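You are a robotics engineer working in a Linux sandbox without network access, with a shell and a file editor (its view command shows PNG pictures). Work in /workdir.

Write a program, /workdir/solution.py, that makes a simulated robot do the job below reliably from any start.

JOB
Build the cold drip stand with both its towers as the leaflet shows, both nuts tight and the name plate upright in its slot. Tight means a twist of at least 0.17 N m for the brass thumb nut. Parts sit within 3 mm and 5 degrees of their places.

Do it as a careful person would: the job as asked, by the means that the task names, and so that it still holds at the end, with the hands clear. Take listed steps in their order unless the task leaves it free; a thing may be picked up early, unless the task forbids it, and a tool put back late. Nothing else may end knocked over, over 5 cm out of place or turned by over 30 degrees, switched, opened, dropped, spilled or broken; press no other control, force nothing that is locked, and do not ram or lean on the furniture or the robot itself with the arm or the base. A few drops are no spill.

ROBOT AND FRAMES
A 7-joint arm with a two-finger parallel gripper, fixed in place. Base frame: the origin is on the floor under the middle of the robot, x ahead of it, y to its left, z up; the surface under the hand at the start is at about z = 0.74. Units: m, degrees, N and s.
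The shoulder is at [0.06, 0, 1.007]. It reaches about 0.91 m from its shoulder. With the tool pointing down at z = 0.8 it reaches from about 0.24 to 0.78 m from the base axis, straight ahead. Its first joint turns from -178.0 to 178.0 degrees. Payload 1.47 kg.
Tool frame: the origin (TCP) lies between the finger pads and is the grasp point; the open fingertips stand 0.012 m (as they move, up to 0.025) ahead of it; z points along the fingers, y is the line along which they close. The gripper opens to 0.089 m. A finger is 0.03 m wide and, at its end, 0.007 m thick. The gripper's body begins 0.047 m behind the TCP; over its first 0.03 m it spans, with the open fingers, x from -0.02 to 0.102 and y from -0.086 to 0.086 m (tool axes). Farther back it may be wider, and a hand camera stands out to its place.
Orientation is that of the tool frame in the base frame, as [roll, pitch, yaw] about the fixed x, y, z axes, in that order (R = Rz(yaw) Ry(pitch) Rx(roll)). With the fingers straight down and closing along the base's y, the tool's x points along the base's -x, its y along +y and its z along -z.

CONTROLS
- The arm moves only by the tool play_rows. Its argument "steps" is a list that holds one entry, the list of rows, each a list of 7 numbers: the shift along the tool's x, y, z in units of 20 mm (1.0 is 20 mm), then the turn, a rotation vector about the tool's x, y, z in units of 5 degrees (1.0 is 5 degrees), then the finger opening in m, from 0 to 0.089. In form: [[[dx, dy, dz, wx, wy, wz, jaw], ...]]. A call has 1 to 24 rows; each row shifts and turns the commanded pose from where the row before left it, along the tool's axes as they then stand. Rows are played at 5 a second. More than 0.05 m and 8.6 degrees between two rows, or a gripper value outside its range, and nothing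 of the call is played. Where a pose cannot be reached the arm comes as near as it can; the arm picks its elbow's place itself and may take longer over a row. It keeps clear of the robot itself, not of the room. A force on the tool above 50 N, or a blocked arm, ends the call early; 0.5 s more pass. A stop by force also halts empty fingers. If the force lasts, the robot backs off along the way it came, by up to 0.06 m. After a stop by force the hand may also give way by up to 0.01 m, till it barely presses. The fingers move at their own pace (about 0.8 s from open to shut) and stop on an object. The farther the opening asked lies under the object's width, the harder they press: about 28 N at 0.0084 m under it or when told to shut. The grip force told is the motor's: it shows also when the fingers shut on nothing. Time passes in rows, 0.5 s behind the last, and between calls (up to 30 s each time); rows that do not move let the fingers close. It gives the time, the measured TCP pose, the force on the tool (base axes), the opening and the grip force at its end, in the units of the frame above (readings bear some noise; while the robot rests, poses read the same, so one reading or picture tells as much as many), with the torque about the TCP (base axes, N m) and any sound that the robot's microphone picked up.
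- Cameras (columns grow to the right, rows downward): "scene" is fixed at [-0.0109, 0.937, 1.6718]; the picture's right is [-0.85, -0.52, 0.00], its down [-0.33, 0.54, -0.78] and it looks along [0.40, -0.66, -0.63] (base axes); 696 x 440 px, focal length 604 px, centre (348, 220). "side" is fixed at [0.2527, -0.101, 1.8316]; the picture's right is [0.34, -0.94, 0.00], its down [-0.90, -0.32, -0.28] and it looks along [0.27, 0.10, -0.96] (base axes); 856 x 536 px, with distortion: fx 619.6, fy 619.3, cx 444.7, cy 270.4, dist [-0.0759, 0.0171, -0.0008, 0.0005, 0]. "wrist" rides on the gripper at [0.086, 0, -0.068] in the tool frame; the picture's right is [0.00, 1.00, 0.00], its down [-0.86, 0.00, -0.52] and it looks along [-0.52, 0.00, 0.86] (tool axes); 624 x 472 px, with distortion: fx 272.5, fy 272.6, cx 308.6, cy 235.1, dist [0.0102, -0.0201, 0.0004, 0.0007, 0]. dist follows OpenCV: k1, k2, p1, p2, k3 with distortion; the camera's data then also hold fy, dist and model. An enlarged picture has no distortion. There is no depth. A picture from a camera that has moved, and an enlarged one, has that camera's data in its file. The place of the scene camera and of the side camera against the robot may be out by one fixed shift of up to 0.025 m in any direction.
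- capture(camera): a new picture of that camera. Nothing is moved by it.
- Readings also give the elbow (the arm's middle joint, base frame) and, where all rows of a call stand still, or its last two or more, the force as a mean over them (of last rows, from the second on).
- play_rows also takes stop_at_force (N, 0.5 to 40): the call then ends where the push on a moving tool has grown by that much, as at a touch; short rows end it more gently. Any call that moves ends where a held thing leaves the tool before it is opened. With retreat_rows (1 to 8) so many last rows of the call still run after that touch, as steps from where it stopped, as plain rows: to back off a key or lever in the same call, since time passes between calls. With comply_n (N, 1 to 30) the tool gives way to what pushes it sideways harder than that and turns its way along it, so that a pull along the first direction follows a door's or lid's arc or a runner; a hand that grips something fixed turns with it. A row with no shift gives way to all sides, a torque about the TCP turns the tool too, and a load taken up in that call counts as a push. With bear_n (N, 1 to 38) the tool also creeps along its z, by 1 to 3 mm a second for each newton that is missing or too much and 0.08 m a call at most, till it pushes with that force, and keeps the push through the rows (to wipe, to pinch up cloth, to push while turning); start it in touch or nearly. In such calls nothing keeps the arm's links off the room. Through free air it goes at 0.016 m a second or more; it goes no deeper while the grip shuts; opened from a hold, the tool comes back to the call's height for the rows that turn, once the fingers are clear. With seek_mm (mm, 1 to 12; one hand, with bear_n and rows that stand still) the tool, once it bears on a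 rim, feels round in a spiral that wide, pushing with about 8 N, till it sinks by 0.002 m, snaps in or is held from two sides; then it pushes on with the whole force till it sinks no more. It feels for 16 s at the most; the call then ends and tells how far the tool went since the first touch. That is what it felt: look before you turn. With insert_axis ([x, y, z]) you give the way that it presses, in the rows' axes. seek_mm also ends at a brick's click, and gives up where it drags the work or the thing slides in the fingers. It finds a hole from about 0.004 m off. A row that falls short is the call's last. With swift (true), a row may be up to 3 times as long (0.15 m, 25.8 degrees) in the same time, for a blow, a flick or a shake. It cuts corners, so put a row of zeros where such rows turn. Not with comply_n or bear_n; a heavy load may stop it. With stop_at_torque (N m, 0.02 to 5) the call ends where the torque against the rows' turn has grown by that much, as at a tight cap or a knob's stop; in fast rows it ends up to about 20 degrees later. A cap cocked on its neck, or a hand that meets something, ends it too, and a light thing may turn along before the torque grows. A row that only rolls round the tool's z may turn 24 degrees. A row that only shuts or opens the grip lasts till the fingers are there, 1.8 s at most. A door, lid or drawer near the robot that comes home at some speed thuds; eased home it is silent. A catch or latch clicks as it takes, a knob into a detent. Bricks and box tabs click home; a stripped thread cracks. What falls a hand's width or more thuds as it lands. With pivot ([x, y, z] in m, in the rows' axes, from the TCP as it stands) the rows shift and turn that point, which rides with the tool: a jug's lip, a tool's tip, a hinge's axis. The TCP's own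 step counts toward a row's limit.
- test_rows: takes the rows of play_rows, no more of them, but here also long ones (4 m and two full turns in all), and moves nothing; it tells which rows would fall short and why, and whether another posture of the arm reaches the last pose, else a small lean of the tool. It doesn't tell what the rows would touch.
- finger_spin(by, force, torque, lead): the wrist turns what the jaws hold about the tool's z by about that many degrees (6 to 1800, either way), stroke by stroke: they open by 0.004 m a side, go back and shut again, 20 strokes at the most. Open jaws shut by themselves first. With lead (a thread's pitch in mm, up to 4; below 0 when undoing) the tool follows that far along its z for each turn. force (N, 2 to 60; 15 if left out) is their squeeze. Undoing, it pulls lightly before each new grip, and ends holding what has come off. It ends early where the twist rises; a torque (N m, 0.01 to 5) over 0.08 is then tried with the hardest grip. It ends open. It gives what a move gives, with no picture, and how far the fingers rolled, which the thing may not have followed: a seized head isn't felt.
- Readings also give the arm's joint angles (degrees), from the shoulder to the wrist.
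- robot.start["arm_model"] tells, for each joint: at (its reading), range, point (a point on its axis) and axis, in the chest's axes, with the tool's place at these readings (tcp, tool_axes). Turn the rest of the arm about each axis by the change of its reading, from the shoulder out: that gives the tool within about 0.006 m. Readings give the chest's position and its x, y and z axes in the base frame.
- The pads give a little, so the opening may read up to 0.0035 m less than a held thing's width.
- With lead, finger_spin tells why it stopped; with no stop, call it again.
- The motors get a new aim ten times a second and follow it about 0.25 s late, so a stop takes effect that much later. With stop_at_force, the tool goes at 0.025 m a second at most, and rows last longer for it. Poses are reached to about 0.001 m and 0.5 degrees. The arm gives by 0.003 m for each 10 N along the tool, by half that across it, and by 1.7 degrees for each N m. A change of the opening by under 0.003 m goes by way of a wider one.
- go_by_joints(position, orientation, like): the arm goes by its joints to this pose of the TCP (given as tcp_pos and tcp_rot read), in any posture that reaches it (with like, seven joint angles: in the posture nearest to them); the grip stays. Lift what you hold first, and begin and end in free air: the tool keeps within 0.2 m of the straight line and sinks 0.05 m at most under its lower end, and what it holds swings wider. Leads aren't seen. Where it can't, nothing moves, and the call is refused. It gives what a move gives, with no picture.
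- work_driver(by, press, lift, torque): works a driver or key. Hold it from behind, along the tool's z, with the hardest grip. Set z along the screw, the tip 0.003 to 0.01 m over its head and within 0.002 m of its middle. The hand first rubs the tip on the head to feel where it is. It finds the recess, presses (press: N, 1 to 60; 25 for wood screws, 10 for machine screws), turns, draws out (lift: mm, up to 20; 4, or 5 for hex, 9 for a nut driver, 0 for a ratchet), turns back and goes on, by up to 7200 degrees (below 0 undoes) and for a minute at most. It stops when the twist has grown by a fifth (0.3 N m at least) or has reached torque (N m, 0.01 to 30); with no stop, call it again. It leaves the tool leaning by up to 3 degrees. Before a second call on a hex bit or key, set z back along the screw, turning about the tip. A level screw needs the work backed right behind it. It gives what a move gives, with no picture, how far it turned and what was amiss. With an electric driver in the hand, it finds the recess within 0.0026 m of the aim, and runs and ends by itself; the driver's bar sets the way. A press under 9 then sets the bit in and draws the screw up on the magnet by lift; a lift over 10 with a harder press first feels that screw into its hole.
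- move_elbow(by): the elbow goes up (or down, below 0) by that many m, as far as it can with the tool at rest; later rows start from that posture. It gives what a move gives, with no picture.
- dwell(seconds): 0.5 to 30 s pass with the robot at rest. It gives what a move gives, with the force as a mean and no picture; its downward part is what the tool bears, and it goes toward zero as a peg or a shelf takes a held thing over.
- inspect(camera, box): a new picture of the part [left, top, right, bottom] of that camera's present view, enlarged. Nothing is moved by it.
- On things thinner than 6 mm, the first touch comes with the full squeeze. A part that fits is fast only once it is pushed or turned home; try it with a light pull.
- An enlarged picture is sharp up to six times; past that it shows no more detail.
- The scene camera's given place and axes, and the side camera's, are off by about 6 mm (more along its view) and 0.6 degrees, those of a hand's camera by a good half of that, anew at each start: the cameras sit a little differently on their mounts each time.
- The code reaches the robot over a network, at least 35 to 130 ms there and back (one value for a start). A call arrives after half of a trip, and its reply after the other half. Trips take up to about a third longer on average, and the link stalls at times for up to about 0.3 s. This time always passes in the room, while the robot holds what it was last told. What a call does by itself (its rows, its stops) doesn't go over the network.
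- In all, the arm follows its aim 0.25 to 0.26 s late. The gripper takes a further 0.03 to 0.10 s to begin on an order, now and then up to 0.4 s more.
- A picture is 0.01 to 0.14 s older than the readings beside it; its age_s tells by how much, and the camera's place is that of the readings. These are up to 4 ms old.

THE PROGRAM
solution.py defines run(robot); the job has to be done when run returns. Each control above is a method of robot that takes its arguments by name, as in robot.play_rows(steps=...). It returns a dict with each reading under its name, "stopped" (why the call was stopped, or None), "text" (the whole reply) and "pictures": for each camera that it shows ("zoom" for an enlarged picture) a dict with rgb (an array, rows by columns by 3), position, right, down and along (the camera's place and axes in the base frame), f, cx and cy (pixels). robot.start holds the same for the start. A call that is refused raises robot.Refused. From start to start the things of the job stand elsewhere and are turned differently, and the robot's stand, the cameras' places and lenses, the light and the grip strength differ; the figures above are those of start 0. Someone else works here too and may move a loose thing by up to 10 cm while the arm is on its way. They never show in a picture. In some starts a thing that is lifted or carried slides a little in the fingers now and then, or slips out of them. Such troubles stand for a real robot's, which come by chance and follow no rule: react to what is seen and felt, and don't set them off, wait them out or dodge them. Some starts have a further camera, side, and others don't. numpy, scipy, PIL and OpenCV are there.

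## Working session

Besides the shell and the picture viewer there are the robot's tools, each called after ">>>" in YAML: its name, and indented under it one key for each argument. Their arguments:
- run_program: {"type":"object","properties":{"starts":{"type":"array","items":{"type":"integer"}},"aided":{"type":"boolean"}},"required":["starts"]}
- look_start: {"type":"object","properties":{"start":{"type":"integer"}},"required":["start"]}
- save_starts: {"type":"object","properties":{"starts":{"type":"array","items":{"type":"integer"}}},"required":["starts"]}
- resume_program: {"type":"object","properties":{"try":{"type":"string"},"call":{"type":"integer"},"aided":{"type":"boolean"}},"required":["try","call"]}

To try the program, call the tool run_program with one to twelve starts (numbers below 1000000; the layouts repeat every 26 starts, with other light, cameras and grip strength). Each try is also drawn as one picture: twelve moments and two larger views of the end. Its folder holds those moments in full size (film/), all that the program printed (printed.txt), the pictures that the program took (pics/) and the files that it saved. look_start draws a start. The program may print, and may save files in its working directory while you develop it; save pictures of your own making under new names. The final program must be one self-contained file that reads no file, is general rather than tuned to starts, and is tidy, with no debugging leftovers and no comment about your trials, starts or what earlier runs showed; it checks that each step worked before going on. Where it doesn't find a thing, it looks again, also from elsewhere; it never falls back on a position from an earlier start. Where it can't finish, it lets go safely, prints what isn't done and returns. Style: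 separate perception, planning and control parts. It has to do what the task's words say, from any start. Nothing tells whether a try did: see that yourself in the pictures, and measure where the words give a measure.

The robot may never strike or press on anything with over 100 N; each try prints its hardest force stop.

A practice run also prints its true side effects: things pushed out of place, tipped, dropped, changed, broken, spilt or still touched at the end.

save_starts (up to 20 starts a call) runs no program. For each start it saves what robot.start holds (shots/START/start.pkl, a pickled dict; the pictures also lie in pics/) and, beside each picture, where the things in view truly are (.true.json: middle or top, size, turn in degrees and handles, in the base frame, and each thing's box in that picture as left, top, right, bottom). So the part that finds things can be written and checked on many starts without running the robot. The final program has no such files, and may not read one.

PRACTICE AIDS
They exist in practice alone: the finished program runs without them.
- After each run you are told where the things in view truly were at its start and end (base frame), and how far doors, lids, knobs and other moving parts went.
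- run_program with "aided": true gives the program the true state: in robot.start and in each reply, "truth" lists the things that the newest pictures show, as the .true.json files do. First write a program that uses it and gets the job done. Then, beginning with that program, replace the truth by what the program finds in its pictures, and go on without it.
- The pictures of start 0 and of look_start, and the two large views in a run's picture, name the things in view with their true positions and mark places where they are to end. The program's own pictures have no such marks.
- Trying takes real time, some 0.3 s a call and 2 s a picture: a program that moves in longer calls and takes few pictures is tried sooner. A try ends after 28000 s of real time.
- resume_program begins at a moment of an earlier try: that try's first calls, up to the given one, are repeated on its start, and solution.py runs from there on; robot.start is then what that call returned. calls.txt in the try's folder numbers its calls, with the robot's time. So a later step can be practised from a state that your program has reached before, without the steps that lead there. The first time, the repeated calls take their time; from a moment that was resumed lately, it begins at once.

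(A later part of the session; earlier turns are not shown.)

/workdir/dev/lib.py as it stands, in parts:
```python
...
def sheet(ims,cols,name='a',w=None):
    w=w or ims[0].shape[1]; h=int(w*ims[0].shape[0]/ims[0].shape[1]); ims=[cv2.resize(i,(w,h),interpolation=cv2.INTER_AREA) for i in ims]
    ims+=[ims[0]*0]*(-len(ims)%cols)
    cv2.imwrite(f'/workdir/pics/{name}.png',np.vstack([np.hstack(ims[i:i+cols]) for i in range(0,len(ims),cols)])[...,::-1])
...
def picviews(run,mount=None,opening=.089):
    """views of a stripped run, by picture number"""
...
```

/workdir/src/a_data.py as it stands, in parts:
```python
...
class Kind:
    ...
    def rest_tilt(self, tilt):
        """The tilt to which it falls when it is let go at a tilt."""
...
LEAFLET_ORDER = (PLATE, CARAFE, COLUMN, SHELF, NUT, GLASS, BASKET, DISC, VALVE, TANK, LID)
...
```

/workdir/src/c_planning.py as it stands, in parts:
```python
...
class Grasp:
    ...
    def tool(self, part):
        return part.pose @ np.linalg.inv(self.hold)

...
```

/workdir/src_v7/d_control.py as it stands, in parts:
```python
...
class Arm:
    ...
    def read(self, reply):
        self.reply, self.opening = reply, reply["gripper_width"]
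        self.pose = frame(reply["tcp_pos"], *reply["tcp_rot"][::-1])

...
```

View /workdir/pics/a.png

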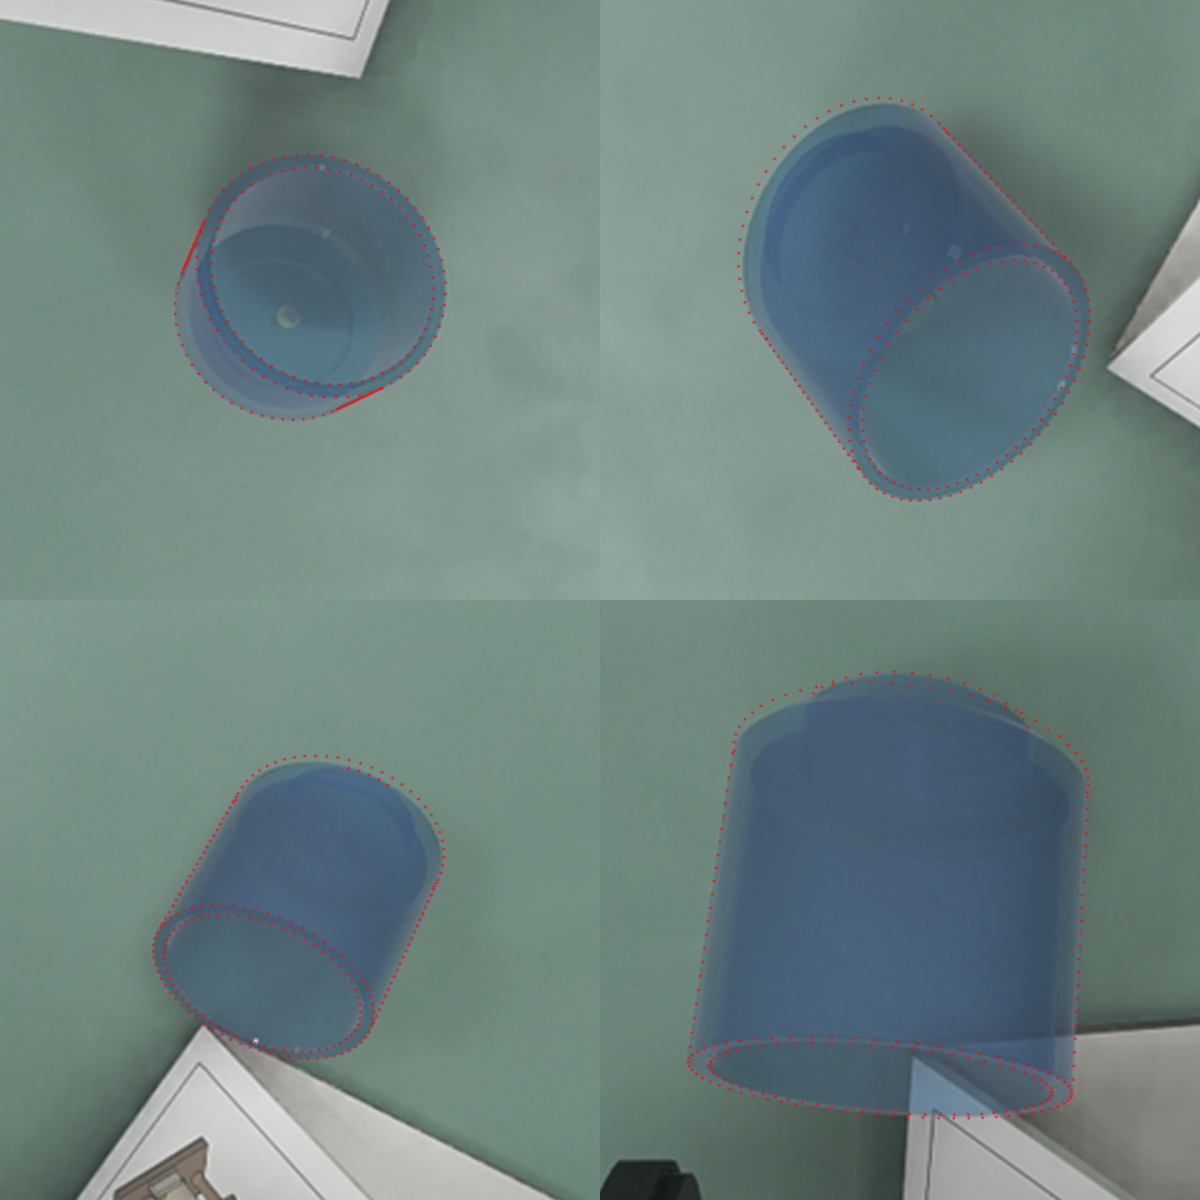

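View /workdir/pics/b.png

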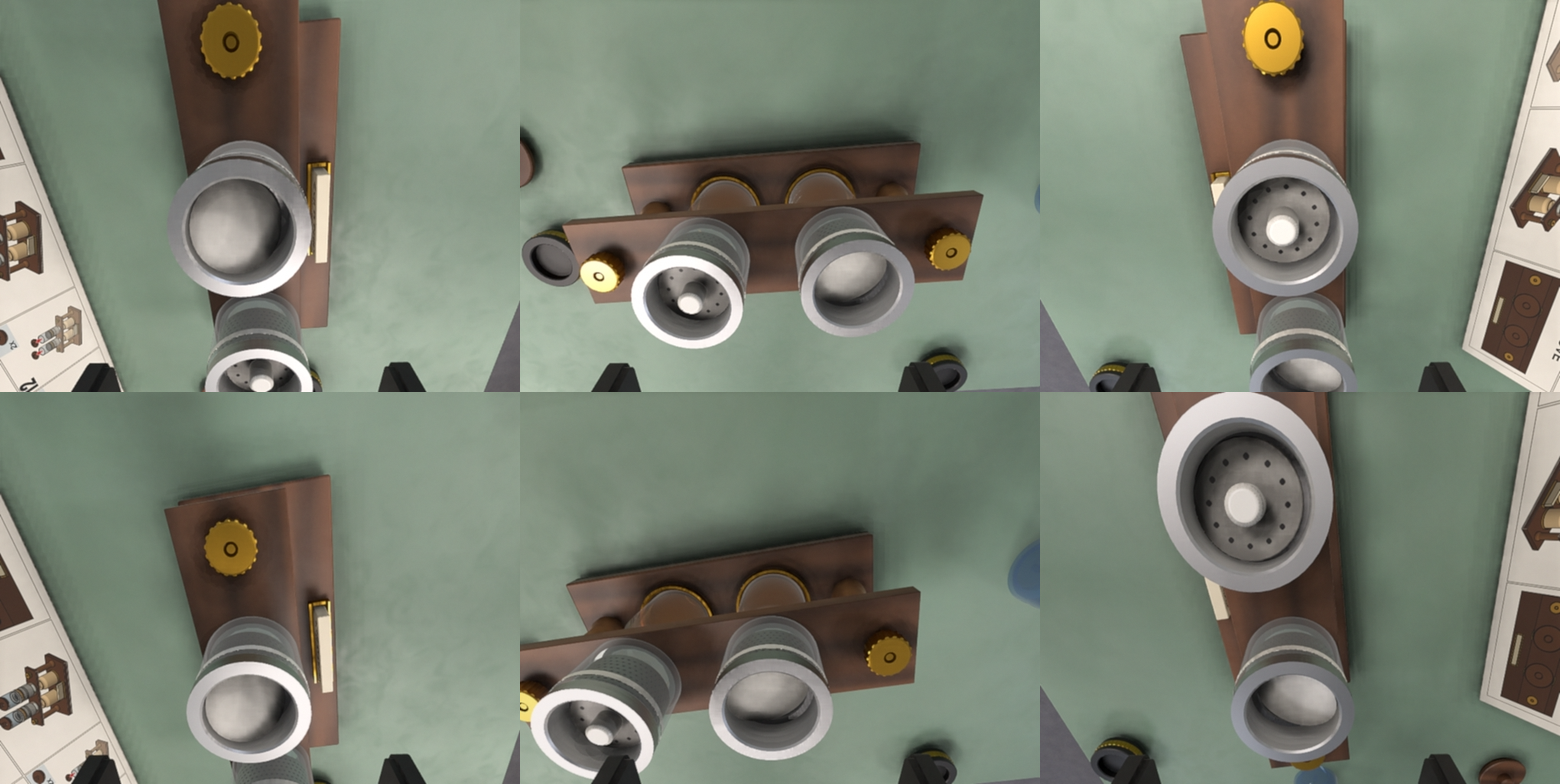

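```bash
cd /workdir; python3 - <<'EOF'
exec(open('/workdir/dev/lib.py').read())
V,nums,m=picviews('039_start150')
print(len(nums))
import cv2
rows=[(n,cv2.imread('/workdir/runs/039_start150/pics/%03d_zoom.png'%n).shape[:2],V[n].tool[:3,3].round(3)) for n in nums[-125:]]
for n,s,p in rows:
    if s!=rows[-1][1]: print(n,s,p)
print(nums[-125:])
EOF
grep -n "" runs/039_start150/calls.txt | sed -n '255,300p' | cut -d: -f2 | tr '\n' ';'
```

```text
124
[3, 6, 8, 11, 16, 18, 21, 23, 27, 30, 32, 35, 47, 54, 65, 68, 77, 83, 86, 94, 102, 104, 111, 124, 126, 133, 140, 143, 149, 161, 163, 170, 188, 190, 197, 216, 219, 230, 236, 242, 245, 256, 262, 274, 276, 282, 294, 296, 303, 309, 311, 317, 327, 331, 342, 344, 346, 348, 350, 353, 355, 357, 360, 362, 364, 368, 370, 372, 384, 386, 388, 390, 392, 394, 396, 398, 402, 404, 406, 410, 412, 414, 425, 428, 430, 432, 434, 436, 438, 440, 443, 445, 447, 451, 453, 456, 467, 469, 471, 473, 475, 477, 479, 481, 485, 487, 489, 493, 495, 497, 508, 510, 512, 515, 517, 519, 521, 523, 526, 528, 530, 534, 536, 538]
255 643.7 s play_rows;256 646.2 s play_rows;257 646.9 s play_rows;258 647.9 s play_rows;259 649.1 s play_rows;260 649.1 s inspect;261 652.8 s play_rows;262 652.9 s inspect;263 653.9 s play_rows;264 654.8 s play_rows;265 656.0 s play_rows;266 657.1 s play_rows;267 660.5 s play_rows;268 660.6 s inspect;269 661.6 s play_rows;270 662.4 s play_rows;271 665.1 s play_rows;272 666.2 s play_rows;273 667.5 s play_rows;274 667.6 s inspect;275 672.3 s play_rows;276 672.3 s inspect;277 673.3 s play_rows;278 674.5 s play_rows;279 675.7 s play_rows;280 676.8 s play_rows;281 681.9 s play_rows;282 682.0 s inspect;283 683.0 s play_rows;284 683.7 s play_rows;285 684.5 s play_rows;286 685.6 s play_rows;287 686.6 s play_rows;288 687.7 s play_rows;289 688.9 s play_rows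;290 690.7 s play_rows;291 691.8 s play_rows;292 692.0 s inspect;293 697.7 s play_rows;294 698.6 s play_rows;295 698.7 s inspect;296 699.7 s play_rows;297 700.9 s play_rows;298 702.0 s play_rows;299 703.2 s play_rows;300 708.7 s play_rows;
```

```bash
cd /workdir; sed -n '300,325p' runs/039_start150/calls.txt | tr '\n' ';'; python3 - <<'EOF'
exec(open('/workdir/dev/lib.py').read())
V,nums,m=picviews('039_start150')
L=(309,311,317,327,331,342,368,370,372)
for n in L: print(n,V[n].tool[:3,3]*1000)
sheet([V[n].rgb for n in L],3,w=480)
EOF
```

```text
300 708.7 s play_rows;301 710.3 s play_rows;302 711.7 s play_rows;303 714.5 s play_rows;304 715.8 s play_rows;305 720.6 s play_rows;306 720.6 s inspect;307 723.9 s play_rows;308 723.9 s inspect;309 726.7 s play_rows;310 726.8 s inspect;311 730.0 s play_rows;312 730.0 s inspect;313 733.0 s play_rows;314 733.0 s inspect;315 736.1 s play_rows;316 736.2 s inspect;317 739.2 s play_rows;318 739.2 s inspect;319 742.2 s play_rows;320 742.4 s inspect;321 745.5 s play_rows;322 750.0 s play_rows;323 750.0 s inspect;324 753.3 s play_rows;325 753.5 s inspect;309 [489.23 313.15 969.12]
311 [600.16  -7.83 805.14]
317 [427.77 372.78 985.49]
327 [430.17 372.55 972.07]
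331 [ 41.77 600.28 802.6 ]
342 [  74.16  485.02 1085.13]
368 [488.37 313.04 981.97]
370 [488.32 314.08 982.15]
372 [487.18 314.61 982.18]
```

View /workdir/pics/a.png

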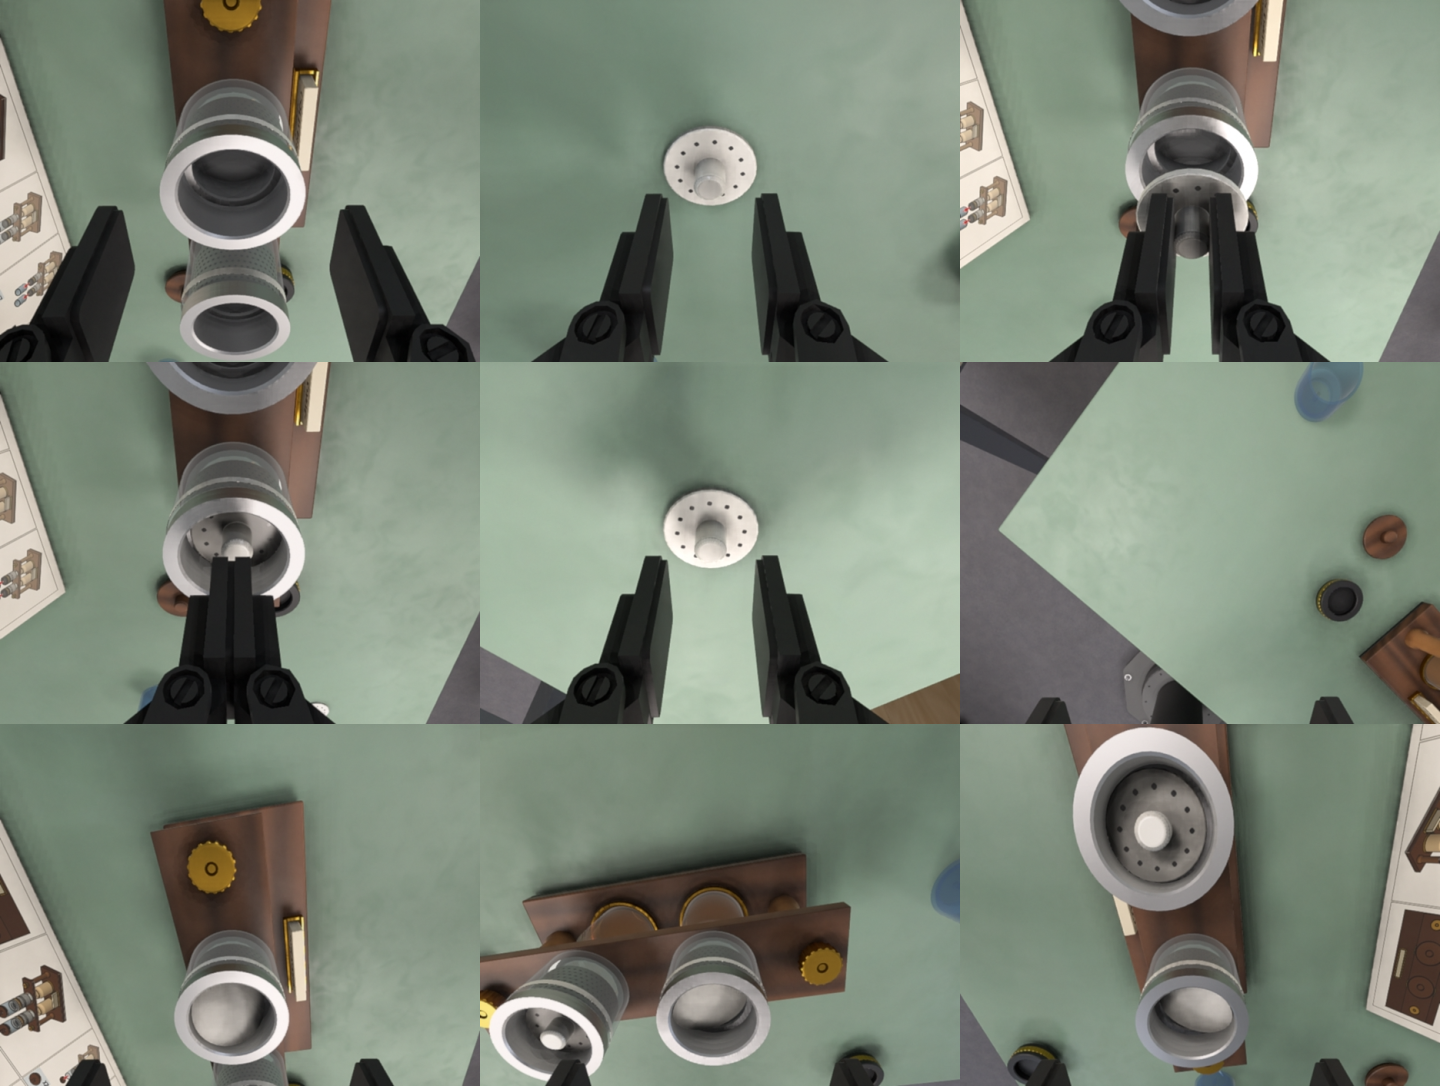

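```bash
cd /workdir; cat src/c_planning.py | grep -v "# DEV"
```

```text
# ======================================================================================
# Planning
# ======================================================================================

FINGER_PLAY = 0.016     # by how much the fingers open wider than a part to take it
RELEASE_PLAY = 0.012    # and to let it go
LOOK_AHEAD = 0.020      # from the hand's lowest point down to a part's top when it is looked at
GRASP_GAP, SET_DOWN_GAP, TRAVEL_GAP = 0.005, 0.008, 0.020
NEAREST, FARTHEST = 0.15, UPPER_ARM + FOREARM - 0.010     # from the shoulder to the wrist
NEAREST_LEVEL = 0.084
MOST_TWIST, MOST_ROLL = 160, 35
RIGHTINGS = ((-28, 95), (-28, 80), (-15, 80), (-28, 65), (-15, 65))     # lean at the pick, and turn after it


class Polar(NamedTuple):
    """A pose of the tool as seen from the shoulder. The twist is its yaw against the bearing."""
    distance: float
    bearing: float
    twist: float = 0.0
    lean: float = 0.0
    roll: float = 0.0

    def at(self, z):
        x, y = carried(frame(SHOULDER, self.bearing), (self.distance, 0, 0))[:2]
        return tool_pose((x, y, z), self.bearing + self.twist, self.lean, self.roll)


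def polar(pose):
    x, y = pose[:2, 3] - SHOULDER[:2]
    bearing, yaw, lean, roll = np.degrees(np.arctan2(
        [y, pose[1, 0], pose[2, 0], -pose[2, 1]], [x, pose[0, 0], np.hypot(*pose[:2, 0]), -pose[2, 2]]))
    return Polar(np.hypot(x, y), bearing, wrapped(yaw - bearing), lean, roll)


def arm_joints(tool):
    """Flange, wrist and elbow for a pose of the tool, with the elbow straight up."""
    axis = tool[:3, 2]
    flange = tool[:3, 3] - WRIST_BACK * axis
    forearm = (flange - SHOULDER) * (1, 1, 0)
    for _ in range(3):
        aside = forearm - (forearm @ axis) * axis
        wrist = flange - WRIST_ASIDE * aside / np.linalg.norm(aside)
        span = wrist - SHOULDER
        level, length = np.hypot(*span[:2]), np.linalg.norm(span)
        outward = np.array([span[0], span[1], 0]) / level
        bend = np.arccos(np.clip((UPPER_ARM ** 2 + length ** 2 - FOREARM ** 2) / (2 * UPPER_ARM * length), -1, 1))
        rise = np.arctan2(span[2], level) + bend
        elbow = SHOULDER + UPPER_ARM * (np.cos(rise) * outward + np.sin(rise) * UP)
        slope = np.arctan2(wrist[2] - elbow[2], (wrist - elbow) @ outward) - FOREARM_KINK
        forearm = np.cos(slope) * outward + np.sin(slope) * UP
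    return flange, wrist, elbow


def in_reach(tool):
    span = arm_joints(tool)[1] - SHOULDER
    return NEAREST < np.linalg.norm(span) < FARTHEST and np.linalg.norm(span[:2]) > NEAREST_LEVEL


def is_awkward(tool):
    """Whether the tool points so nearly along the forearm that elbow and wrist may swing round."""
    _, wrist, elbow = arm_joints(tool)
    return tool[:3, 2] @ (wrist - elbow) > FOREARM * np.cos(np.radians(30))


def drawn_in(way, z):
    """A polar pose at a height, drawn toward the shoulder as far as is needed to reach it."""
    while way.distance > 0.4 and not in_reach(way.at(z)):
        way = way._replace(distance=way.distance - 0.004)
    return way.at(z)


@dataclass
class Hand:
    """The fingers' opening and, if they hold one, the part's kind and its pose in the tool frame."""
    opening: float
    kind: Kind = None
    hold: np.ndarray = None

    def hang(self, tool):
        """How far the lowest point of hand and held part lies under the TCP."""
        points = corners(np.r_[finger_boxes(self.opening), PALM_BOXES])
        if self.kind is not None:
            points = np.r_[points, Part(self.kind, self.hold).points]
        return -(points @ tool[2, :3]).min()

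    def above(self, tool, z):
        """The pose moved up or down until its lowest point is at a height."""
        return raised(tool, z + self.hang(tool) - tool[2, 3])


def box_gap(points, boxes):
    """The least distance of points in the tool frame from boxes or their mirrors."""
    points = np.abs(points) * (0, 1, 0) + points * (1, 0, 1)
    outside = np.maximum(np.maximum(boxes[:, 0] - points[:, None], points[:, None] - boxes[:, 1]), 0)
    return np.sqrt(np.einsum("ijk,ijk->ij", outside, outside).min(initial=1))


class Room:
    """All that the arm has to keep clear of: the table, and points on what stands on it."""

    def __init__(self, scene, level=TABLE_Z):
        """The fingers may come right down to what lies at the level or under it."""
        self.points = scene.points().astype(np.float32)
        self.points[self.points[:, 2] < level + 0.002, 2] -= GRASP_GAP

    def gap(self, tool, hand):
        """The least distance of hand, arm and held part from the room, less what each must keep extra."""
        local = (self.points - tool[:3, 3].astype(np.float32)) @ tool[:3, :3].astype(np.float32)
        local = local[(np.abs(local) < (0.18, 0.14, 0.22)).all(1)]
        gaps = [box_gap(local, finger_boxes(hand.opening)), box_gap(local, PALM_BOXES) - 0.004,
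                carried(tool, corners(PALM_BOXES))[:, 2].min() - TABLE_Z]
        if hand.kind is not None:
            gaps.append(Part(hand.kind, hand.hold).gap_to(local).min(initial=1))
        flange, wrist, elbow = arm_joints(tool)
        neck = tool[:3, 3] - 0.17 * tool[:3, 2]
        strut = wrist + STRUT_ASIDE * np.cross(tool[:3, 2], flange - wrist) / WRIST_ASIDE
        fork = wrist + STRUT_LENGTH * (elbow - wrist) / FOREARM
        high = self.points[self.points[:, 2] > min(wrist[2], neck[2]) - 0.15]
        links = (neck, flange, 0.050), (flange, wrist, 0.060), (wrist, elbow, 0.065), (strut, fork, 0.055)
        for start, end, radius in links:
            share = np.clip((high - start) @ (end - start) / np.sum((end - start) ** 2), 0, 1)
            distances = np.linalg.norm(high - start - share[:, None] * (end - start), axis=1)
            gaps.append(distances.min(initial=start[2] - TABLE_Z) - radius)
        return min(gaps)

    def shaft_gap(self, tool, hand, height, least):
        """The least gap on the way straight down to a pose; the search ends once it is under least."""
        gap = np.inf
        for rise in spaced(0, height, 0.03):
            pose = raised(tool, rise)
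            gap = min(gap, self.gap(pose, hand) if in_reach(pose) else -1)
            if gap < least:
                break
        return gap


@dataclass(eq=False)
class Grasp:
    """The pose of a part in the tool frame, and its width between the pads."""
    hold: np.ndarray
    width: float

    @property
    def opening(self):
        return min(WIDEST, self.width + FINGER_PLAY)

    def tool(self, part):
        return part.pose @ np.linalg.inv(self.hold)

    def lookout(self, part):
        """The pose from which the part is looked at before it is gripped."""
        return Hand(self.opening).above(self.tool(part), part.top + LOOK_AHEAD)

    def taken(self, part, tool):
        """The hand once its fingers, at the measured pose, have centred the part and turned it into line."""
        x, _, z = (np.linalg.inv(tool) @ self.tool(part))[:3, 3]
        return Hand(self.width, part.kind, frame((x, 0, z), pitch=turn_between(tool, self.tool(part))[1]) @ self.hold)


def reach_down(point, yaw, lean, width):
    """The tool pose whose pads reach down to a point. With a lean, it lies toward their lower corner."""
    pose, tip = tool_pose((0, 0, 0), yaw, lean), fingertip(width)
    x, y, _ = carried(pose, (-PAD_HALF_WIDTH * np.clip(lean / 50, -1, 1), 0, tip))
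    drop = tip * np.cos(np.radians(lean)) + PAD_HALF_WIDTH * abs(np.sin(np.radians(lean)))
    return shifted(pose, np.add(point, (-x, -y, drop)))


def top_grasp(kind, yaw, lean=0.0, width=None, bite=None):
    """A grasp of an upright part, with the yaw and the lean in the part's frame."""
    width, bite = width or kind.width, bite or kind.bite
    return Grasp(np.linalg.inv(reach_down((0, 0, kind.height - bite), yaw, lean, width)), width)


def building_grasps(part):
    """Grasps with which a part can be put into its place."""
    if part.has_fallen:
        return []
    return [top_grasp(part.kind, yaw) for yaw in range(0, 360, 10 if part.kind.is_round else 180)]


def lying_grasps(part, turn, leans, spins=(0,)):
    """Grasps round the waist of a fallen part, with the camera turned from the side of its top.

    A spin swings the hand round the part's axis, so that one finger comes nearer to the table.
    """
    kind, (low, high) = part.kind, part.kind.waist
    x, y, _ = part.pose[:3, 2]
    if not kind.is_round:
        x, y, _ = np.cross(UP, part.pose[:3, 0]) * np.copysign(1, np.cross(UP, part.pose[:3, 0]) @ (x, y, 0))
    grasps = []
    for lean, height, spin in lattice(leans, [(low + high) / 2, high if tilt_of(part.pose) < 135 else low], spins):
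        waist, width = carried(part.pose, (0, 0, height)), kind.width_at(height)
        dip = (width + 2 * FINGER_PLAY) / 2 * abs(np.sin(np.radians(spin))) * np.hypot(x, y)
        bite = min(0.010, waist[2] - max(part.bottom, TABLE_Z) - 0.002 - dip)
        tool = reach_down(waist - (0, 0, bite), np.degrees(np.arctan2(y, x)) + turn, lean, width)
        if bite > 0.002:
            grasps.append(Grasp(np.linalg.inv(tool) @ part.pose @ frame(yaw=spin), width))
    return grasps


def end_grasps(part):
    """Grasps of a fallen part between its foot and its top, from any side of its axis."""
    kind = part.kind
    if kind.height > WIDEST - RELEASE_PLAY:
        return []
    reach = frame((0, 0, -fingertip(kind.height) + 0.003))
    return [Grasp(np.linalg.inv(frame((0, 0, kind.height / 2), spin, roll=roll) @ reach), kind.height)
            for spin in range(0, 360, 5) for roll in (90, -90)]


def righting_grasps(part):
    """Grasps that bring a part a step nearer to its place."""
    return lying_grasps(part, 0, [RIGHTINGS[0][0]]) if part.has_fallen else building_grasps(part)


def moving_grasps(part):
    """Grasps that only serve to move a part on the table."""
    kind = part.kind
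    if part.has_fallen:
        leans = (0, 15, -15, 30, -30, 45, 55)
        spins = (0, 8, -8, 16, -16, 24, -24, 30, -30) if kind.is_round else (0,)
        return lying_grasps(part, 0, leans, spins) + lying_grasps(part, 180, leans, spins) + end_grasps(part)
    if kind.is_round:
        ways = [(polar(part.pose).bearing - yaw_of(part.pose) + twist, kind.width) for twist in range(-150, 165, 15)]
    else:
        ways = [(0, kind.width), (180, kind.width), (90, kind.span), (270, kind.span)]
    return [top_grasp(kind, yaw, lean, width, kind.deep_bite)
            for lean in (0, 10, -10, 20, -20, 25, -25, 30, -30, 38, 44, 50, 55) for yaw, width in ways]


def best_grasp(scene, part, grasps, twist=0.0):
    """The grasp with most room, least lean and least turning of the wrist; None if none is clear."""
    room, best, least_cost = Room(scene.without(part), part.bottom), None, np.inf
    for grasp in grasps:
        tool = grasp.tool(part)
        way = polar(tool)
        cost = abs(way.lean) / 15 + abs(way.roll) / 8 + abs(way.twist - twist) / 120
        if cost >= least_cost or abs(way.roll) > MOST_ROLL or abs(way.twist) > MOST_TWIST:
            continue
        if (Hand(grasp.opening).hang(tool) > tool[2, 3] - TABLE_Z
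                or box_gap(Part(part.kind, grasp.hold).points, PALM_BOXES) < 0.003):
            continue
        gap = room.shaft_gap(tool, Hand(grasp.opening), grasp.lookout(part)[2, 3] - tool[2, 3] + 0.02, GRASP_GAP)
        cost += 200 * max(0.0, 0.022 - gap) + 2 * is_awkward(tool)
        if gap >= GRASP_GAP and cost < least_cost:
            best, least_cost = grasp, cost
    return best


def scene_at_turn(scene, kind):
    """The scene as it will be when the last part of a kind is fetched."""
    earlier = LEAFLET_ORDER[:LEAFLET_ORDER.index(kind)]
    built = [(other, seat) for other in earlier for seat in other.seats]
    built += [(kind, seat) for seat in kind.seats if len(kind.seats) > 1]
    return replace(scene, built=built, loose=[part for part in scene.loose if part.kind not in earlier])


def must_make_way(scene, part):
    """Whether a part lies on the stand outside its seat, or the growing stand will keep the hand from it."""
    if part.is_on_stand or scene.base().gap_to(part.points).min() < 0.002:
        return part is not scene.landed(*scene.left_to_do()[0])
    if scene.base().gap_to(part.middle) > 0.22 and polar(part.pose).distance < polar(scene.stand).distance:
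        return False
    later = scene_at_turn(scene, part.kind)
    if best_grasp(later, part, building_grasps(part)):
        return False
    grasps = moving_grasps(part)
    now, then = (best_grasp(state, part, grasps) for state in (replace(later, built=scene.built), later))
    return now is not None and then is not now


def free_spot(scene, part, hand, tilt, away_from=None):
    """The tool pose at which a part can be let go at a tilt so that it can be picked up in its turn."""
    others, kind = scene.without(part), part.kind
    upright_lean = np.degrees(np.arctan2(hand.hold[0, 2], -hand.hold[2, 2]))
    lean = 0.0 if abs(hand.hold[1, 2]) > 0.9 else upright_lean - np.copysign(tilt, upright_lean)
    lowered = hand.above(tool_pose((0, 0, 0), 0, lean), TABLE_Z)
    if (carried(lowered, corners(PALM_BOXES))[:, 2].min() < TABLE_Z + SET_DOWN_GAP
            or Part(kind, lowered @ hand.hold).bottom > TABLE_Z + 0.008):
        return None

    half = np.array(scene.table_size) / 2
    spots = carried(scene.table, lattice(spaced(-half[0], half[0], 0.02), spaced(-half[1], half[1], 0.02), [0]))
    distances, radius = np.linalg.norm(spots[:, :2] - SHOULDER[:2], axis=1), kind.size[1] / 2
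    space = np.min([other.gap_to(spots) for other in others.known()], 0) - radius
    nearest, farthest, margin = (0.36, 0.62, 0.07) if part.has_fallen else (0.28, 0.68, 0.03)
    usable = scene.on_table(spots, radius + margin) & (distances > nearest) & (distances < farthest) & (space > 0.02)
    if away_from is not None:
        usable &= away_from.gap_to(spots) > 0.15
    costs = (np.linalg.norm(spots - part.middle, axis=1) + 6 * np.maximum(0, 0.055 - space)
             + 0.1 * ~scene.on_table(spots, radius + 2 * margin))

    twist = polar(part.pose @ np.linalg.inv(hand.hold)).twist
    twists = np.copysign(90, [twist, -twist]) if part.has_fallen else [twist]
    room, later = Room(others), scene_at_turn(others, kind)
    for spot in spots[usable][np.argsort(costs[usable])]:
        for twist in twists:
            tool = frame(yaw=polar(frame(spot)).bearing + twist) @ lowered
            tool = shifted(tool, (spot - Part(kind, tool @ hand.hold).middle) * (1, 1, 0))
            moved = Part(kind, tool @ hand.hold).settled()
            if (scene.on_table(moved.points, 0.02).all()
                    and room.shaft_gap(tool, hand, 0.09, SET_DOWN_GAP) >= SET_DOWN_GAP
                    and all(best_grasp(state, moved, righting_grasps(moved)) for state in (later, others))):
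                return tool
    return None


@dataclass
class Move:
    """A part, its grasp, and the tool pose at which it is set down."""
    part: Part
    grasp: Grasp
    release: np.ndarray


def plan_move(scene, part, away_from=None):
    """How to stand a part up or to bring it where it can be gripped better; None if there is no way."""
    tilt = tilt_of(part.pose) if part.has_fallen else 0.0
    ways = [(lying_grasps(part, 0, [lean]), max(0.0, tilt - turn)) for lean, turn in RIGHTINGS
            if part.has_fallen and part.kind.rest_tilt(max(0.0, tilt - turn)) < max(1, tilt - 30)]
    for grasps, tilt_after in ways + [(moving_grasps(part), tilt)]:
        grasp = best_grasp(scene, part, grasps)
        if grasp is not None:
            release = free_spot(scene, part, Hand(grasp.opening, part.kind, grasp.hold), tilt_after, away_from)
            if release is not None:
                return Move(part, grasp, release)
    return None


@dataclass
class Drag:
    """A part, the tool pose at which the shut fingers bear on its top, and the shift by which they draw it."""
    part: Part
    touch: np.ndarray
    shift: np.ndarray


def touch_pose(point, yaw, lean):
    """The tool pose at which the lowest edge of the shut fingertips lies on a point."""
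    pose = tool_pose((0, 0, 0), yaw, lean)
    return shifted(pose, point - carried(pose, (-PAD_HALF_WIDTH * np.sign(lean), 0, fingertip(0.0))))


def touch_for(room, part, shift):
    """A tool pose on a part's top from which the hand has room to follow a shift, or None."""
    crest = part.points[part.points[:, 2] > part.top - 0.0015]
    middle, front = crest.mean(0), crest[(crest @ shift).argmax()]
    for lead, lean, twist in lattice((0, 0.6), (0, 15, -15, 30, -30, 42, 52), range(-150, 165, 30)):
        point = middle + lead * (front - middle)
        tool = touch_pose(point, polar(frame(point)).bearing + twist, lean)
        if (box_gap(carried(np.linalg.inv(tool), part.points), PALM_BOXES) > GRASP_GAP
                and all(not is_awkward(pose) and room.shaft_gap(pose, Hand(0.0), 0.05, GRASP_GAP) >= GRASP_GAP
                        for pose in (tool, shifted(tool, shift)))):
            return tool
    return None


def plan_drag(scene, part):
    """How to draw a part along the table to where it can be gripped; None if there is no way.

    Of the fallen parts, slim ones slide best along their axis, and wide ones roll best across it.
    """
    others, (x, y, _) = scene.without(part), part.pose[:3, 2]
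    room, hard_way = Room(others), (x, y, 0) if part.kind.size[0] > 0.05 else (-y, x, 0)
    directions = carried(frame(yaw=np.degrees(np.arctan2(y, x))), ring_points(1, 0, 8))
    shifts = [length * way for length in (0.03, 0.06, 0.09) for way in directions]
    for shift in sorted(shifts, key=lambda s: np.linalg.norm(s) + 0.1 * abs(s @ hard_way) / np.linalg.norm(s)):
        stages = [Part(part.kind, shifted(part.pose, share * shift)) for share in spaced(0, 1, 0.25)]
        gaps, moved = [others.gap_round(stage) for stage in stages], stages[-1]
        if (scene.on_table(moved.points, 0.02).all() and min(gaps) > min(gaps[0], 0) - 0.001
                and best_grasp(others, moved, moving_grasps(moved))):
            touch = touch_for(room, part, shift)
            if touch is not None:
                return Drag(part, touch, shift)
    return None


def plan_access(scene, part):
    """A move of a part, else of a neighbour that keeps the hand from it, else a drag; None if there is none."""
    neighbours = sorted(scene.without(part).loose, key=lambda other: other.gap_to(part.middle))[:8]
    groups = [[other] for other in neighbours] + [neighbours[:count] for count in range(2, len(neighbours) + 1)]
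    blockers = (other for group in groups if best_grasp(scene.without(*group), part, moving_grasps(part))
                for other in group)
    moves = (plan_move(scene, other, part) for other in blockers)
    return plan_move(scene, part) or next(filter(None, moves), None) or plan_drag(scene, part)


def placement(scene, seat, hand, twist):
    """The tool pose that brings the held part to its seat, with the fingers closing across the stand."""
    beside = [part for part in scene.built_parts() if apart(part.pose, seat) > 0.001] + scene.loose
    room = Room(replace(scene, built=[], loose=beside))

    def cost(tool):
        gap, way = room.gap(tool, Hand(hand.kind.width + RELEASE_PLAY)), polar(tool)
        return 400 * max(0.0, 0.012 - gap) + abs(way.twist - twist) / 120 + 9 * (abs(way.twist) > MOST_TWIST)

    tool = np.linalg.inv(hand.hold)
    return min((seat @ frame(yaw=turn - yaw_of(tool)) @ tool for turn in (0, 180)), key=cost)


def grasp_in_place(scene, part, twist):
    """The grasp of a part on the stand, as if it had just been put there."""
    hand = Hand(part.kind.width, part.kind, top_grasp(part.kind, 0).hold)
    return Grasp(np.linalg.inv(placement(scene.without(part), part.pose, hand, twist)) @ part.pose, hand.opening)


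def travel_floor(scene, hand):
    """The height at which hand and held part pass over every loose part, wherever it is."""
    tallest = max([part.kind.height for part in scene.loose] + [CARAFE.height if hand.kind is None else 0])
    return TABLE_Z + tallest + TRAVEL_GAP


def route(room, start, goal, hand, floor):
    """Legs of poses from start to goal: up, round the shoulder over all that is in the way, and down.

    Between the first leg and the last, hand and part stay above the floor. Without a room, that is all.
    """
    first, last = polar(start), polar(goal)
    change = Polar(*np.abs(np.subtract(last, first)))
    level = np.hypot(change.distance, np.radians(change.bearing) * max(first.distance, last.distance))
    count = int(max(level / 0.025, (change.bearing + change.twist) / 8, (change.lean + change.roll) / 4)) + 2
    stations = [Polar(*values) for values in np.linspace(first, last, count)]
    needed = np.array([max(floor + hand.hang(station.at(0)), min(start[2, 3], goal[2, 3])) for station in stations])
    needed[0], needed[-1] = max(needed[0], start[2, 3]), max(needed[-1], goal[2, 3])

    @cache
    def is_clear(index, z):
        return room is None or room.gap(drawn_in(stations[index], z), hand) >= TRAVEL_GAP

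    for _ in range(60):
        heights = ndimage.maximum_filter1d(needed, 3)
        heights = np.minimum(np.maximum.accumulate(heights), np.maximum.accumulate(heights[::-1])[::-1])
        heights = (heights - 0.03 * np.abs(np.arange(count)[:, None] - np.arange(count))).max(1)
        low = np.array([not is_clear(index, z) for index, z in enumerate(heights)])
        if not low.any():
            poses = [drawn_in(station, z) for station, z in zip(stations, heights)]
            return [start, poses[0]], poses, [poses[-1], goal]
        needed[low] = heights[low] + 0.01
    return None


def survey_poses(scene, offset):
    """Poses from which the hand camera sees the whole table, shifted along it by the offset."""
    along = np.array([-1, -1 / 3, 1 / 3, 1]) * scene.table_size[0] / 3 + offset
    poses = []
    for spot in [(x, -0.18) for x in along] + [(x, 0.08) for x in along[::-1]]:
        distance, bearing = polar(scene.table @ frame((*spot, 0)))[:2]
        reachable = np.clip(distance, 0.42, 0.76)
        lean = 15 + np.degrees(np.arctan2(distance - reachable, 0.43))
        poses.append(Polar(reachable, bearing, 0, lean).at(TABLE_Z + 0.43) @ frame(-CAMERA_AT))
    return poses


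def close_poses(scene, site):
    """Views of a site from three sides, from as low as the room allows even with the next part built in."""
    room = Room(replace(scene, built=scene.built + scene.left_to_do()[:1]))
    distance, bearing = polar(frame(site))[:2]
    poses = []
    for twist in (-90, 0, 90):
        choices = [drawn_in(Polar(max(distance, 0.27), bearing, twist), z) for z in TABLE_Z + spaced(0.20, 0.36, 0.02)]
        poses.append(next((pose for pose in choices if room.gap(pose, Hand(WIDEST)) > 0.04), choices[-1]))
    return poses
```

```bash
cd /workdir; cat dev/p36.py | head -40; sed -n '/^def cases/,/^def picviews/p' dev/lib.py; python3 - <<'EOF'
exec(open('/workdir/dev/lib.py').read())
for k in LEAFLET_ORDER:
    if k.is_round: print(k.name, sorted({k.rest_tilt(t) for t in range(0,181,2)}))
EOF
cat dev/hooks.py; cat dev/x10.py; cat dev/x9.py | head -60
```

```text
exec(open('/workdir/dev/lib.py').read())
out=[]
for run in sys.argv[2:]:
    S=shots(run); seen=set()
    for c in cases(run):
        if c['m'] is None: continue
        key=(c['kind'].name,*(c['site']*100).round())
        if key in seen: continue
        seen.add(key); kind=c['kind']
        T=[(np.array(x['centre']),x['tilt']) for s in S[c['shot']-2:c['shot']+1] for x in s['truth'] or [] if x['name'].split()[-1]==dict(shelf='bridge').get(kind.name,kind.name.split()[-1])]
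        sc=state(run,c['m']); sc.stand=state(run,'1').stand
        if any(p.kind is kind for p in sc.loose) and kind not in sc.missing(): sc.loose=[p for p in sc.loose if p.kind is not kind or np.linalg.norm(p.middle-c['site'])>.12]
        V=[vw(s) for s in S[c['shot']-2:c['shot']+1]]
        t=time.time(); (s,p),o=quiet(identify,V,sc,kind,c['site'])
        old=c['line'].split()[4]; tr=''
        if T and p: d,tl=min((np.linalg.norm(x-p.middle),tl) for x,tl in T); tr='true d%.0f tilt %.0f'%(d*1000,tl)
        print(run[9:],c['m'],c['shot'],kind.name.split()[-1],'old',old,'new',re.sub(r' ?\[.*?\]','',o.split('\n')[0].split(']',1)[1]),tr,'%.0fs'%(time.time()-t),flush=True)
def cases(run):
    """each examine of a log: kind, reported middle, the three shots, state name, line"""
    out=[];sh=0;m=None
    for l in open(f'/workdir/runs/{run}/printed.txt'):
        if l.startswith('   shot'): sh=int(l.split()[1])
        if l.startswith('!! mishap'): m=l.split()[2]
        g=re.match(r'    lying (.*?) \[(.*?)\] (.*)',l)
        if g: out.append(dict(run=run,kind=KINDS[g[1]],site=np.array(g[2].split(),float)/1000,shot=sh,m=m,line=g[3]))
    return out

def picviews(run,mount=None,opening=.089):
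carafe [0, 90, 180]
column [0, 90, 180]
thumb nut [0, 53, 90, 180]
brew glass [0, 69, 90, 180]
filter basket [0, 83, 180]
spreader disc [0, 138, 180]
drip valve [0, 90, 180]
water tank [0, 38, 90, 180]
tank lid [0, 90, 151, 180]

import pickle, time, sys
np.set_printoptions(suppress=True, precision=2, linewidth=200)
DEV_CALLS, DEV_STATE, DEV_SKIP, DEV_STOP = [0], None, True, [99]
def dev_shot(arm, picture):
    DEV_CALLS[0] += 1
    d = dict({k: v for k, v in picture.items() if k != 'rgb'}, tool=arm.pose, width=arm.opening, t=arm.reply['t'], mount=arm.mount.error.copy(),
             tag=sys._getframe(2).f_code.co_name, kind=arm.hand.kind and arm.hand.kind.name, hold=arm.hand.hold, truth=arm.reply.get('truth'),
             png=cv2.imencode('.png', picture['rgb'][..., ::-1])[1])
    with open('shots.pk', 'ab') as f: pickle.dump(d, f)
    print('   shot', DEV_CALLS[0] - 1)
def dev_move(arm, batch, options):
    r = arm.reply
    print('   %-11s t%.0f n%d' % (sys._getframe(2).f_code.co_name, r['t'], len(batch)), (arm.pose[:3, 3] * 1000).round(1), 'err', ((arm.pose[:3, 3] - batch[-1][:3, 3]) * 1000).round(1),
          'F', r['ft_force'], 'w %.1f/%.0f' % (r['gripper_width'] * 1000, r['grip_force']), 'J3 %.0f J5 %.0f J6 %.0f J7 %.0f' % (r['joint angles'][2], *r['joint angles'][4:]), (r['stopped'] or '')[:70], r.get('sound') or '')
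def dev_save(job, name):
    s = job.scene
    pickle.dump(dict(table=s.table, size=s.table_size, stand=s.stand, leaflet=s.leaflet, loose=[(p.kind.name, p.pose) for p in s.loose], built=[(k.name, q) for k, q in s.built], off=job.off_centre,
                     mount=job.arm.mount.error, aim=job.arm.aim.pose, jaw=job.arm.jaw, t=job.arm.reply['t'], tool=job.arm.pose, hand=(job.arm.hand.opening, job.arm.hand.kind and job.arm.hand.kind.name, job.arm.hand.hold)),
                open('state_%s.pkl' % name, 'wb'))
DEV_MISHAPS = []
def dev_mishap(job, step, mishap):
    DEV_MISHAPS.append(step); dev_save(job, 'm%d' % len(DEV_MISHAPS))
    print('!! mishap m%d t %.1f' % (len(DEV_MISHAPS), job.arm.reply['t']))
    if (str(mishap).startswith('no ') or 'reached' in str(mishap)) and DEV_MISHAPS.count(step) > 2: raise mishap
def _wrap():
    install, stock, clear, init = Job.install, Job.take_stock, Job.clear_the_way, Job.__init__
    def _install(job, kind, seat):
        n = len(job.scene.built)
        print('== step', n, kind.name, 't', job.arm.reply['t'], 'cpu %.0f' % time.process_time()); dev_save(job, '%d%s' % (n, 'r' * sum(step == (kind, seat) for step in DEV_MISHAPS)))
        if DEV_STOP[0] == 0: raise RuntimeError('test over')
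        install(job, kind, seat); DEV_STOP[0] -= 1
    def _init(job, robot):
        if DEV_STATE is None: return init(job, robot)
        d = min((pickle.loads(x) for x in DEV_STATE), key=lambda d: abs(d['t'] - robot.start['t']) + 1000 * np.linalg.norm(d['tool'][:3, 3] - robot.start['tcp_pos'])); K = {k.name: k for k in LEAFLET_ORDER}; K[None] = None
        job.arm = Arm(robot); job.off_centre = d.get('off', {})
        job.scene = Scene(d['table'], d['size'], d['stand'], d['leaflet'], [Part(K[n], p) for n, p in d['loose']], [(K[n], q) for n, q in d['built']])
        o, k, h = d.get('hand', (d['jaw'], None, None))
        job.arm.mount.error = d['mount']; job.arm.aim = Aim(d['aim']); job.arm.jaw = d['jaw']; job.arm.hand = Hand(o, K[k], h)
        job.skip = DEV_RESUME
    def _stock(job):
        if getattr(job, 'skip', None) == 'step': return
        if getattr(job, 'skip', None) == 'mishap': job.skip = None; job.empty_hand()
        stock(job)
    def _clear(job):
        if getattr(job, 'skip', None) == 'step': job.skip = None; return
        clear(job)
    Job.install, Job.take_stock, Job.clear_the_way, Job.__init__ = _install, _stock, _clear, _init
_wrap()

# stress test: parts are let go at random moments early in the carry
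def dev_mishap(job, step, mishap):
    DEV_MISHAPS.append(step); dev_save(job, 'm%d' % len(DEV_MISHAPS))
    print('!! mishap m%d t %.1f' % (len(DEV_MISHAPS), job.arm.reply['t']))
    if str(mishap).startswith('no ') or DEV_MISHAPS.count(step) > 4 or len(DEV_MISHAPS) > 16: raise mishap
RNG = []
_take, _play = Job.take, Arm.play
def _take2(job, part, grasp):
    if not RNG: RNG.append(np.random.default_rng(int(abs(job.arm.mount.error[0]) * 1e9)))
    on_stand = part.is_on_stand
    _take(job, part, grasp)
    job.arm.drop_in = int(RNG[0].integers(3, 19)) if RNG[0].random() < 0.27 and not on_stand and len(DEV_MISHAPS) < 10 else None
def _play2(arm, poses, **options):
    k = getattr(arm, 'drop_in', None)
    if k is None or arm.hand.kind is None or options:
        arm.drop_in = None
        return _play(arm, poses, **options)
    if k >= len(poses):
        arm.drop_in = max(1, k - len(poses) - 2)
        return _play(arm, poses)
    arm.drop_in = None
    batch = poses[:k + 2]
    rows = [np.r_[(np.linalg.inv(a) @ b)[:3, 3] / 0.02, turn_between(a, b) / 5, arm.jaw if i < k - 1 else min(WIDEST, arm.opening + 0.004)].tolist()
            for i, (a, b) in enumerate(zip([arm.aim.pose] + batch, batch))]
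    held = Part(arm.hand.kind, batch[k] @ arm.hand.hold)
    arm.read(arm.robot.play_rows(steps=[rows])); arm.aim = Aim(arm.pose)
    print('DROP', held.kind.name, (held.middle * 1000).round(), 'height %.0f' % ((held.bottom - TABLE_Z) * 1000), 't %.0f' % arm.reply['t'], arm.reply.get('sound') or '')
    _play(arm, [arm.aim.pose] * 3)
    return False
Job.take, Arm.play = _take2, _play2

def put(job, part, gs, lean, drop=0.001):
    scene, arm, kind = job.scene, job.arm, part.kind
    g = best_grasp(scene, part, gs)
    if not g: return None
    others = scene.without(part); room = Room(others); hand = Hand(g.opening, kind, g.hold)
    half = np.array(scene.table_size) / 2
    spots = carried(scene.table, lattice(spaced(-half[0], half[0], 0.02), spaced(-half[1], half[1], 0.02), [0]))
    d = np.linalg.norm(spots[:, :2] - SHOULDER[:2], axis=1)
    spots = spots[scene.on_table(spots, .10) & (d > .36) & (d < .62)]
    space = np.min([o.gap_to(spots) for o in others.known()], 0)
    spots = spots[space > .05]
    for spot in spots[np.argsort(np.linalg.norm(spots - part.middle, axis=1))]:
        for twist in (70, -110, 110, -70):
            tool = tool_pose(spot, polar(frame(spot)).bearing + twist, lean)
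            tool = hand.above(shifted(tool, spot - Part(kind, tool @ hand.hold).middle), TABLE_Z + drop)
            if room.shaft_gap(raised(tool, .008), hand, .09, .008) >= .008:
                job.pick(part, g); job.set_down(tool)
                print('LAID', kind.name, scene.loose[-1].middle * 1000, 'tilt %.0f' % tilt_of(scene.loose[-1].pose))
                return scene.loose[-1]
def lay(job, kind):
    for part in sorted([p for p in job.scene.loose if p.kind is kind], key=lambda p: abs(polar(p.pose).distance - .45)):
        if kind is DISC: r = put(job, part, [top_grasp(kind, y, -28, None, .009) for y in range(0, 360, 15)], 84, .012)
        else: r = put(job, part, [top_grasp(kind, y, -28, None, kind.deep_bite) for y in range(0, 360, 15)], 62)
        if r: return
    print('no grasp', kind.name)
def topple(job):
    scene, arm = job.scene, job.arm
    plate = next(p for p in scene.loose if p.kind is PLATE); room = Room(scene.without(plate)); best = []
    for side in (1, -1):
        for yaw in (0, 180):
            a, b = (Hand(0).above(plate.pose @ tool_pose((0, side * y, 0), yaw), TABLE_Z + .025) for y in (-.028, .012))
            if abs(polar(a).twist) < 150 and in_reach(raised(a, .08)):
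                fall = Part(PLATE, plate.pose @ frame((0, side * .03, 0)))
                best.append((min([room.gap(t, Hand(0)) for t in (a, b)] + [fall.gap_to(room.points).min() - .012]), a, b))
    gap, a, b = max(best, key=lambda x: x[0], default=(0, 0, 0))
    if gap < .005: return print('no grasp plate', gap)
    arm.jaw = arm.hand.opening = 0.0
    job.go_to(raised(a, .03)); arm.feel_toward(a, 5); arm.feel_toward(b, 8); arm.rise(.05); print('LAID plate')
    plate.pose = plate.pose @ frame(roll=90)
_sink = Job.sink
DROPS = []
def _sink2(job, seat):
    kind = job.arm.hand.kind
    if kind in job.drops and kind not in DROPS:
        DROPS.append(kind); print('LAID over seat', kind.name)
        job.arm.release(job.arm.opening + RELEASE_PLAY); raise Mishap('let go on purpose')
    return _sink(job, seat)
Job.sink = _sink2
_inst = Job.install
def _inst2(job, kind, seat):
    if kind is TANK: raise SystemExit
    _inst(job, kind, seat)
Job.install = _inst2
def run(robot):
    job = Job(robot); job.take_stock(); dev_save(job, 'up')
    key = int(job.scene.loose[0].pose[0, 3] * 1e5) % 3
    job.drops = [(PLATE, SHELF, DISC), (COLUMN, NUT, BASKET), (CARAFE, SHELF, GLASS)][key]
    for act in (lambda: topple(job), lambda: lay(job, DISC), lambda: lay(job, NUT)):
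        try: act()
```

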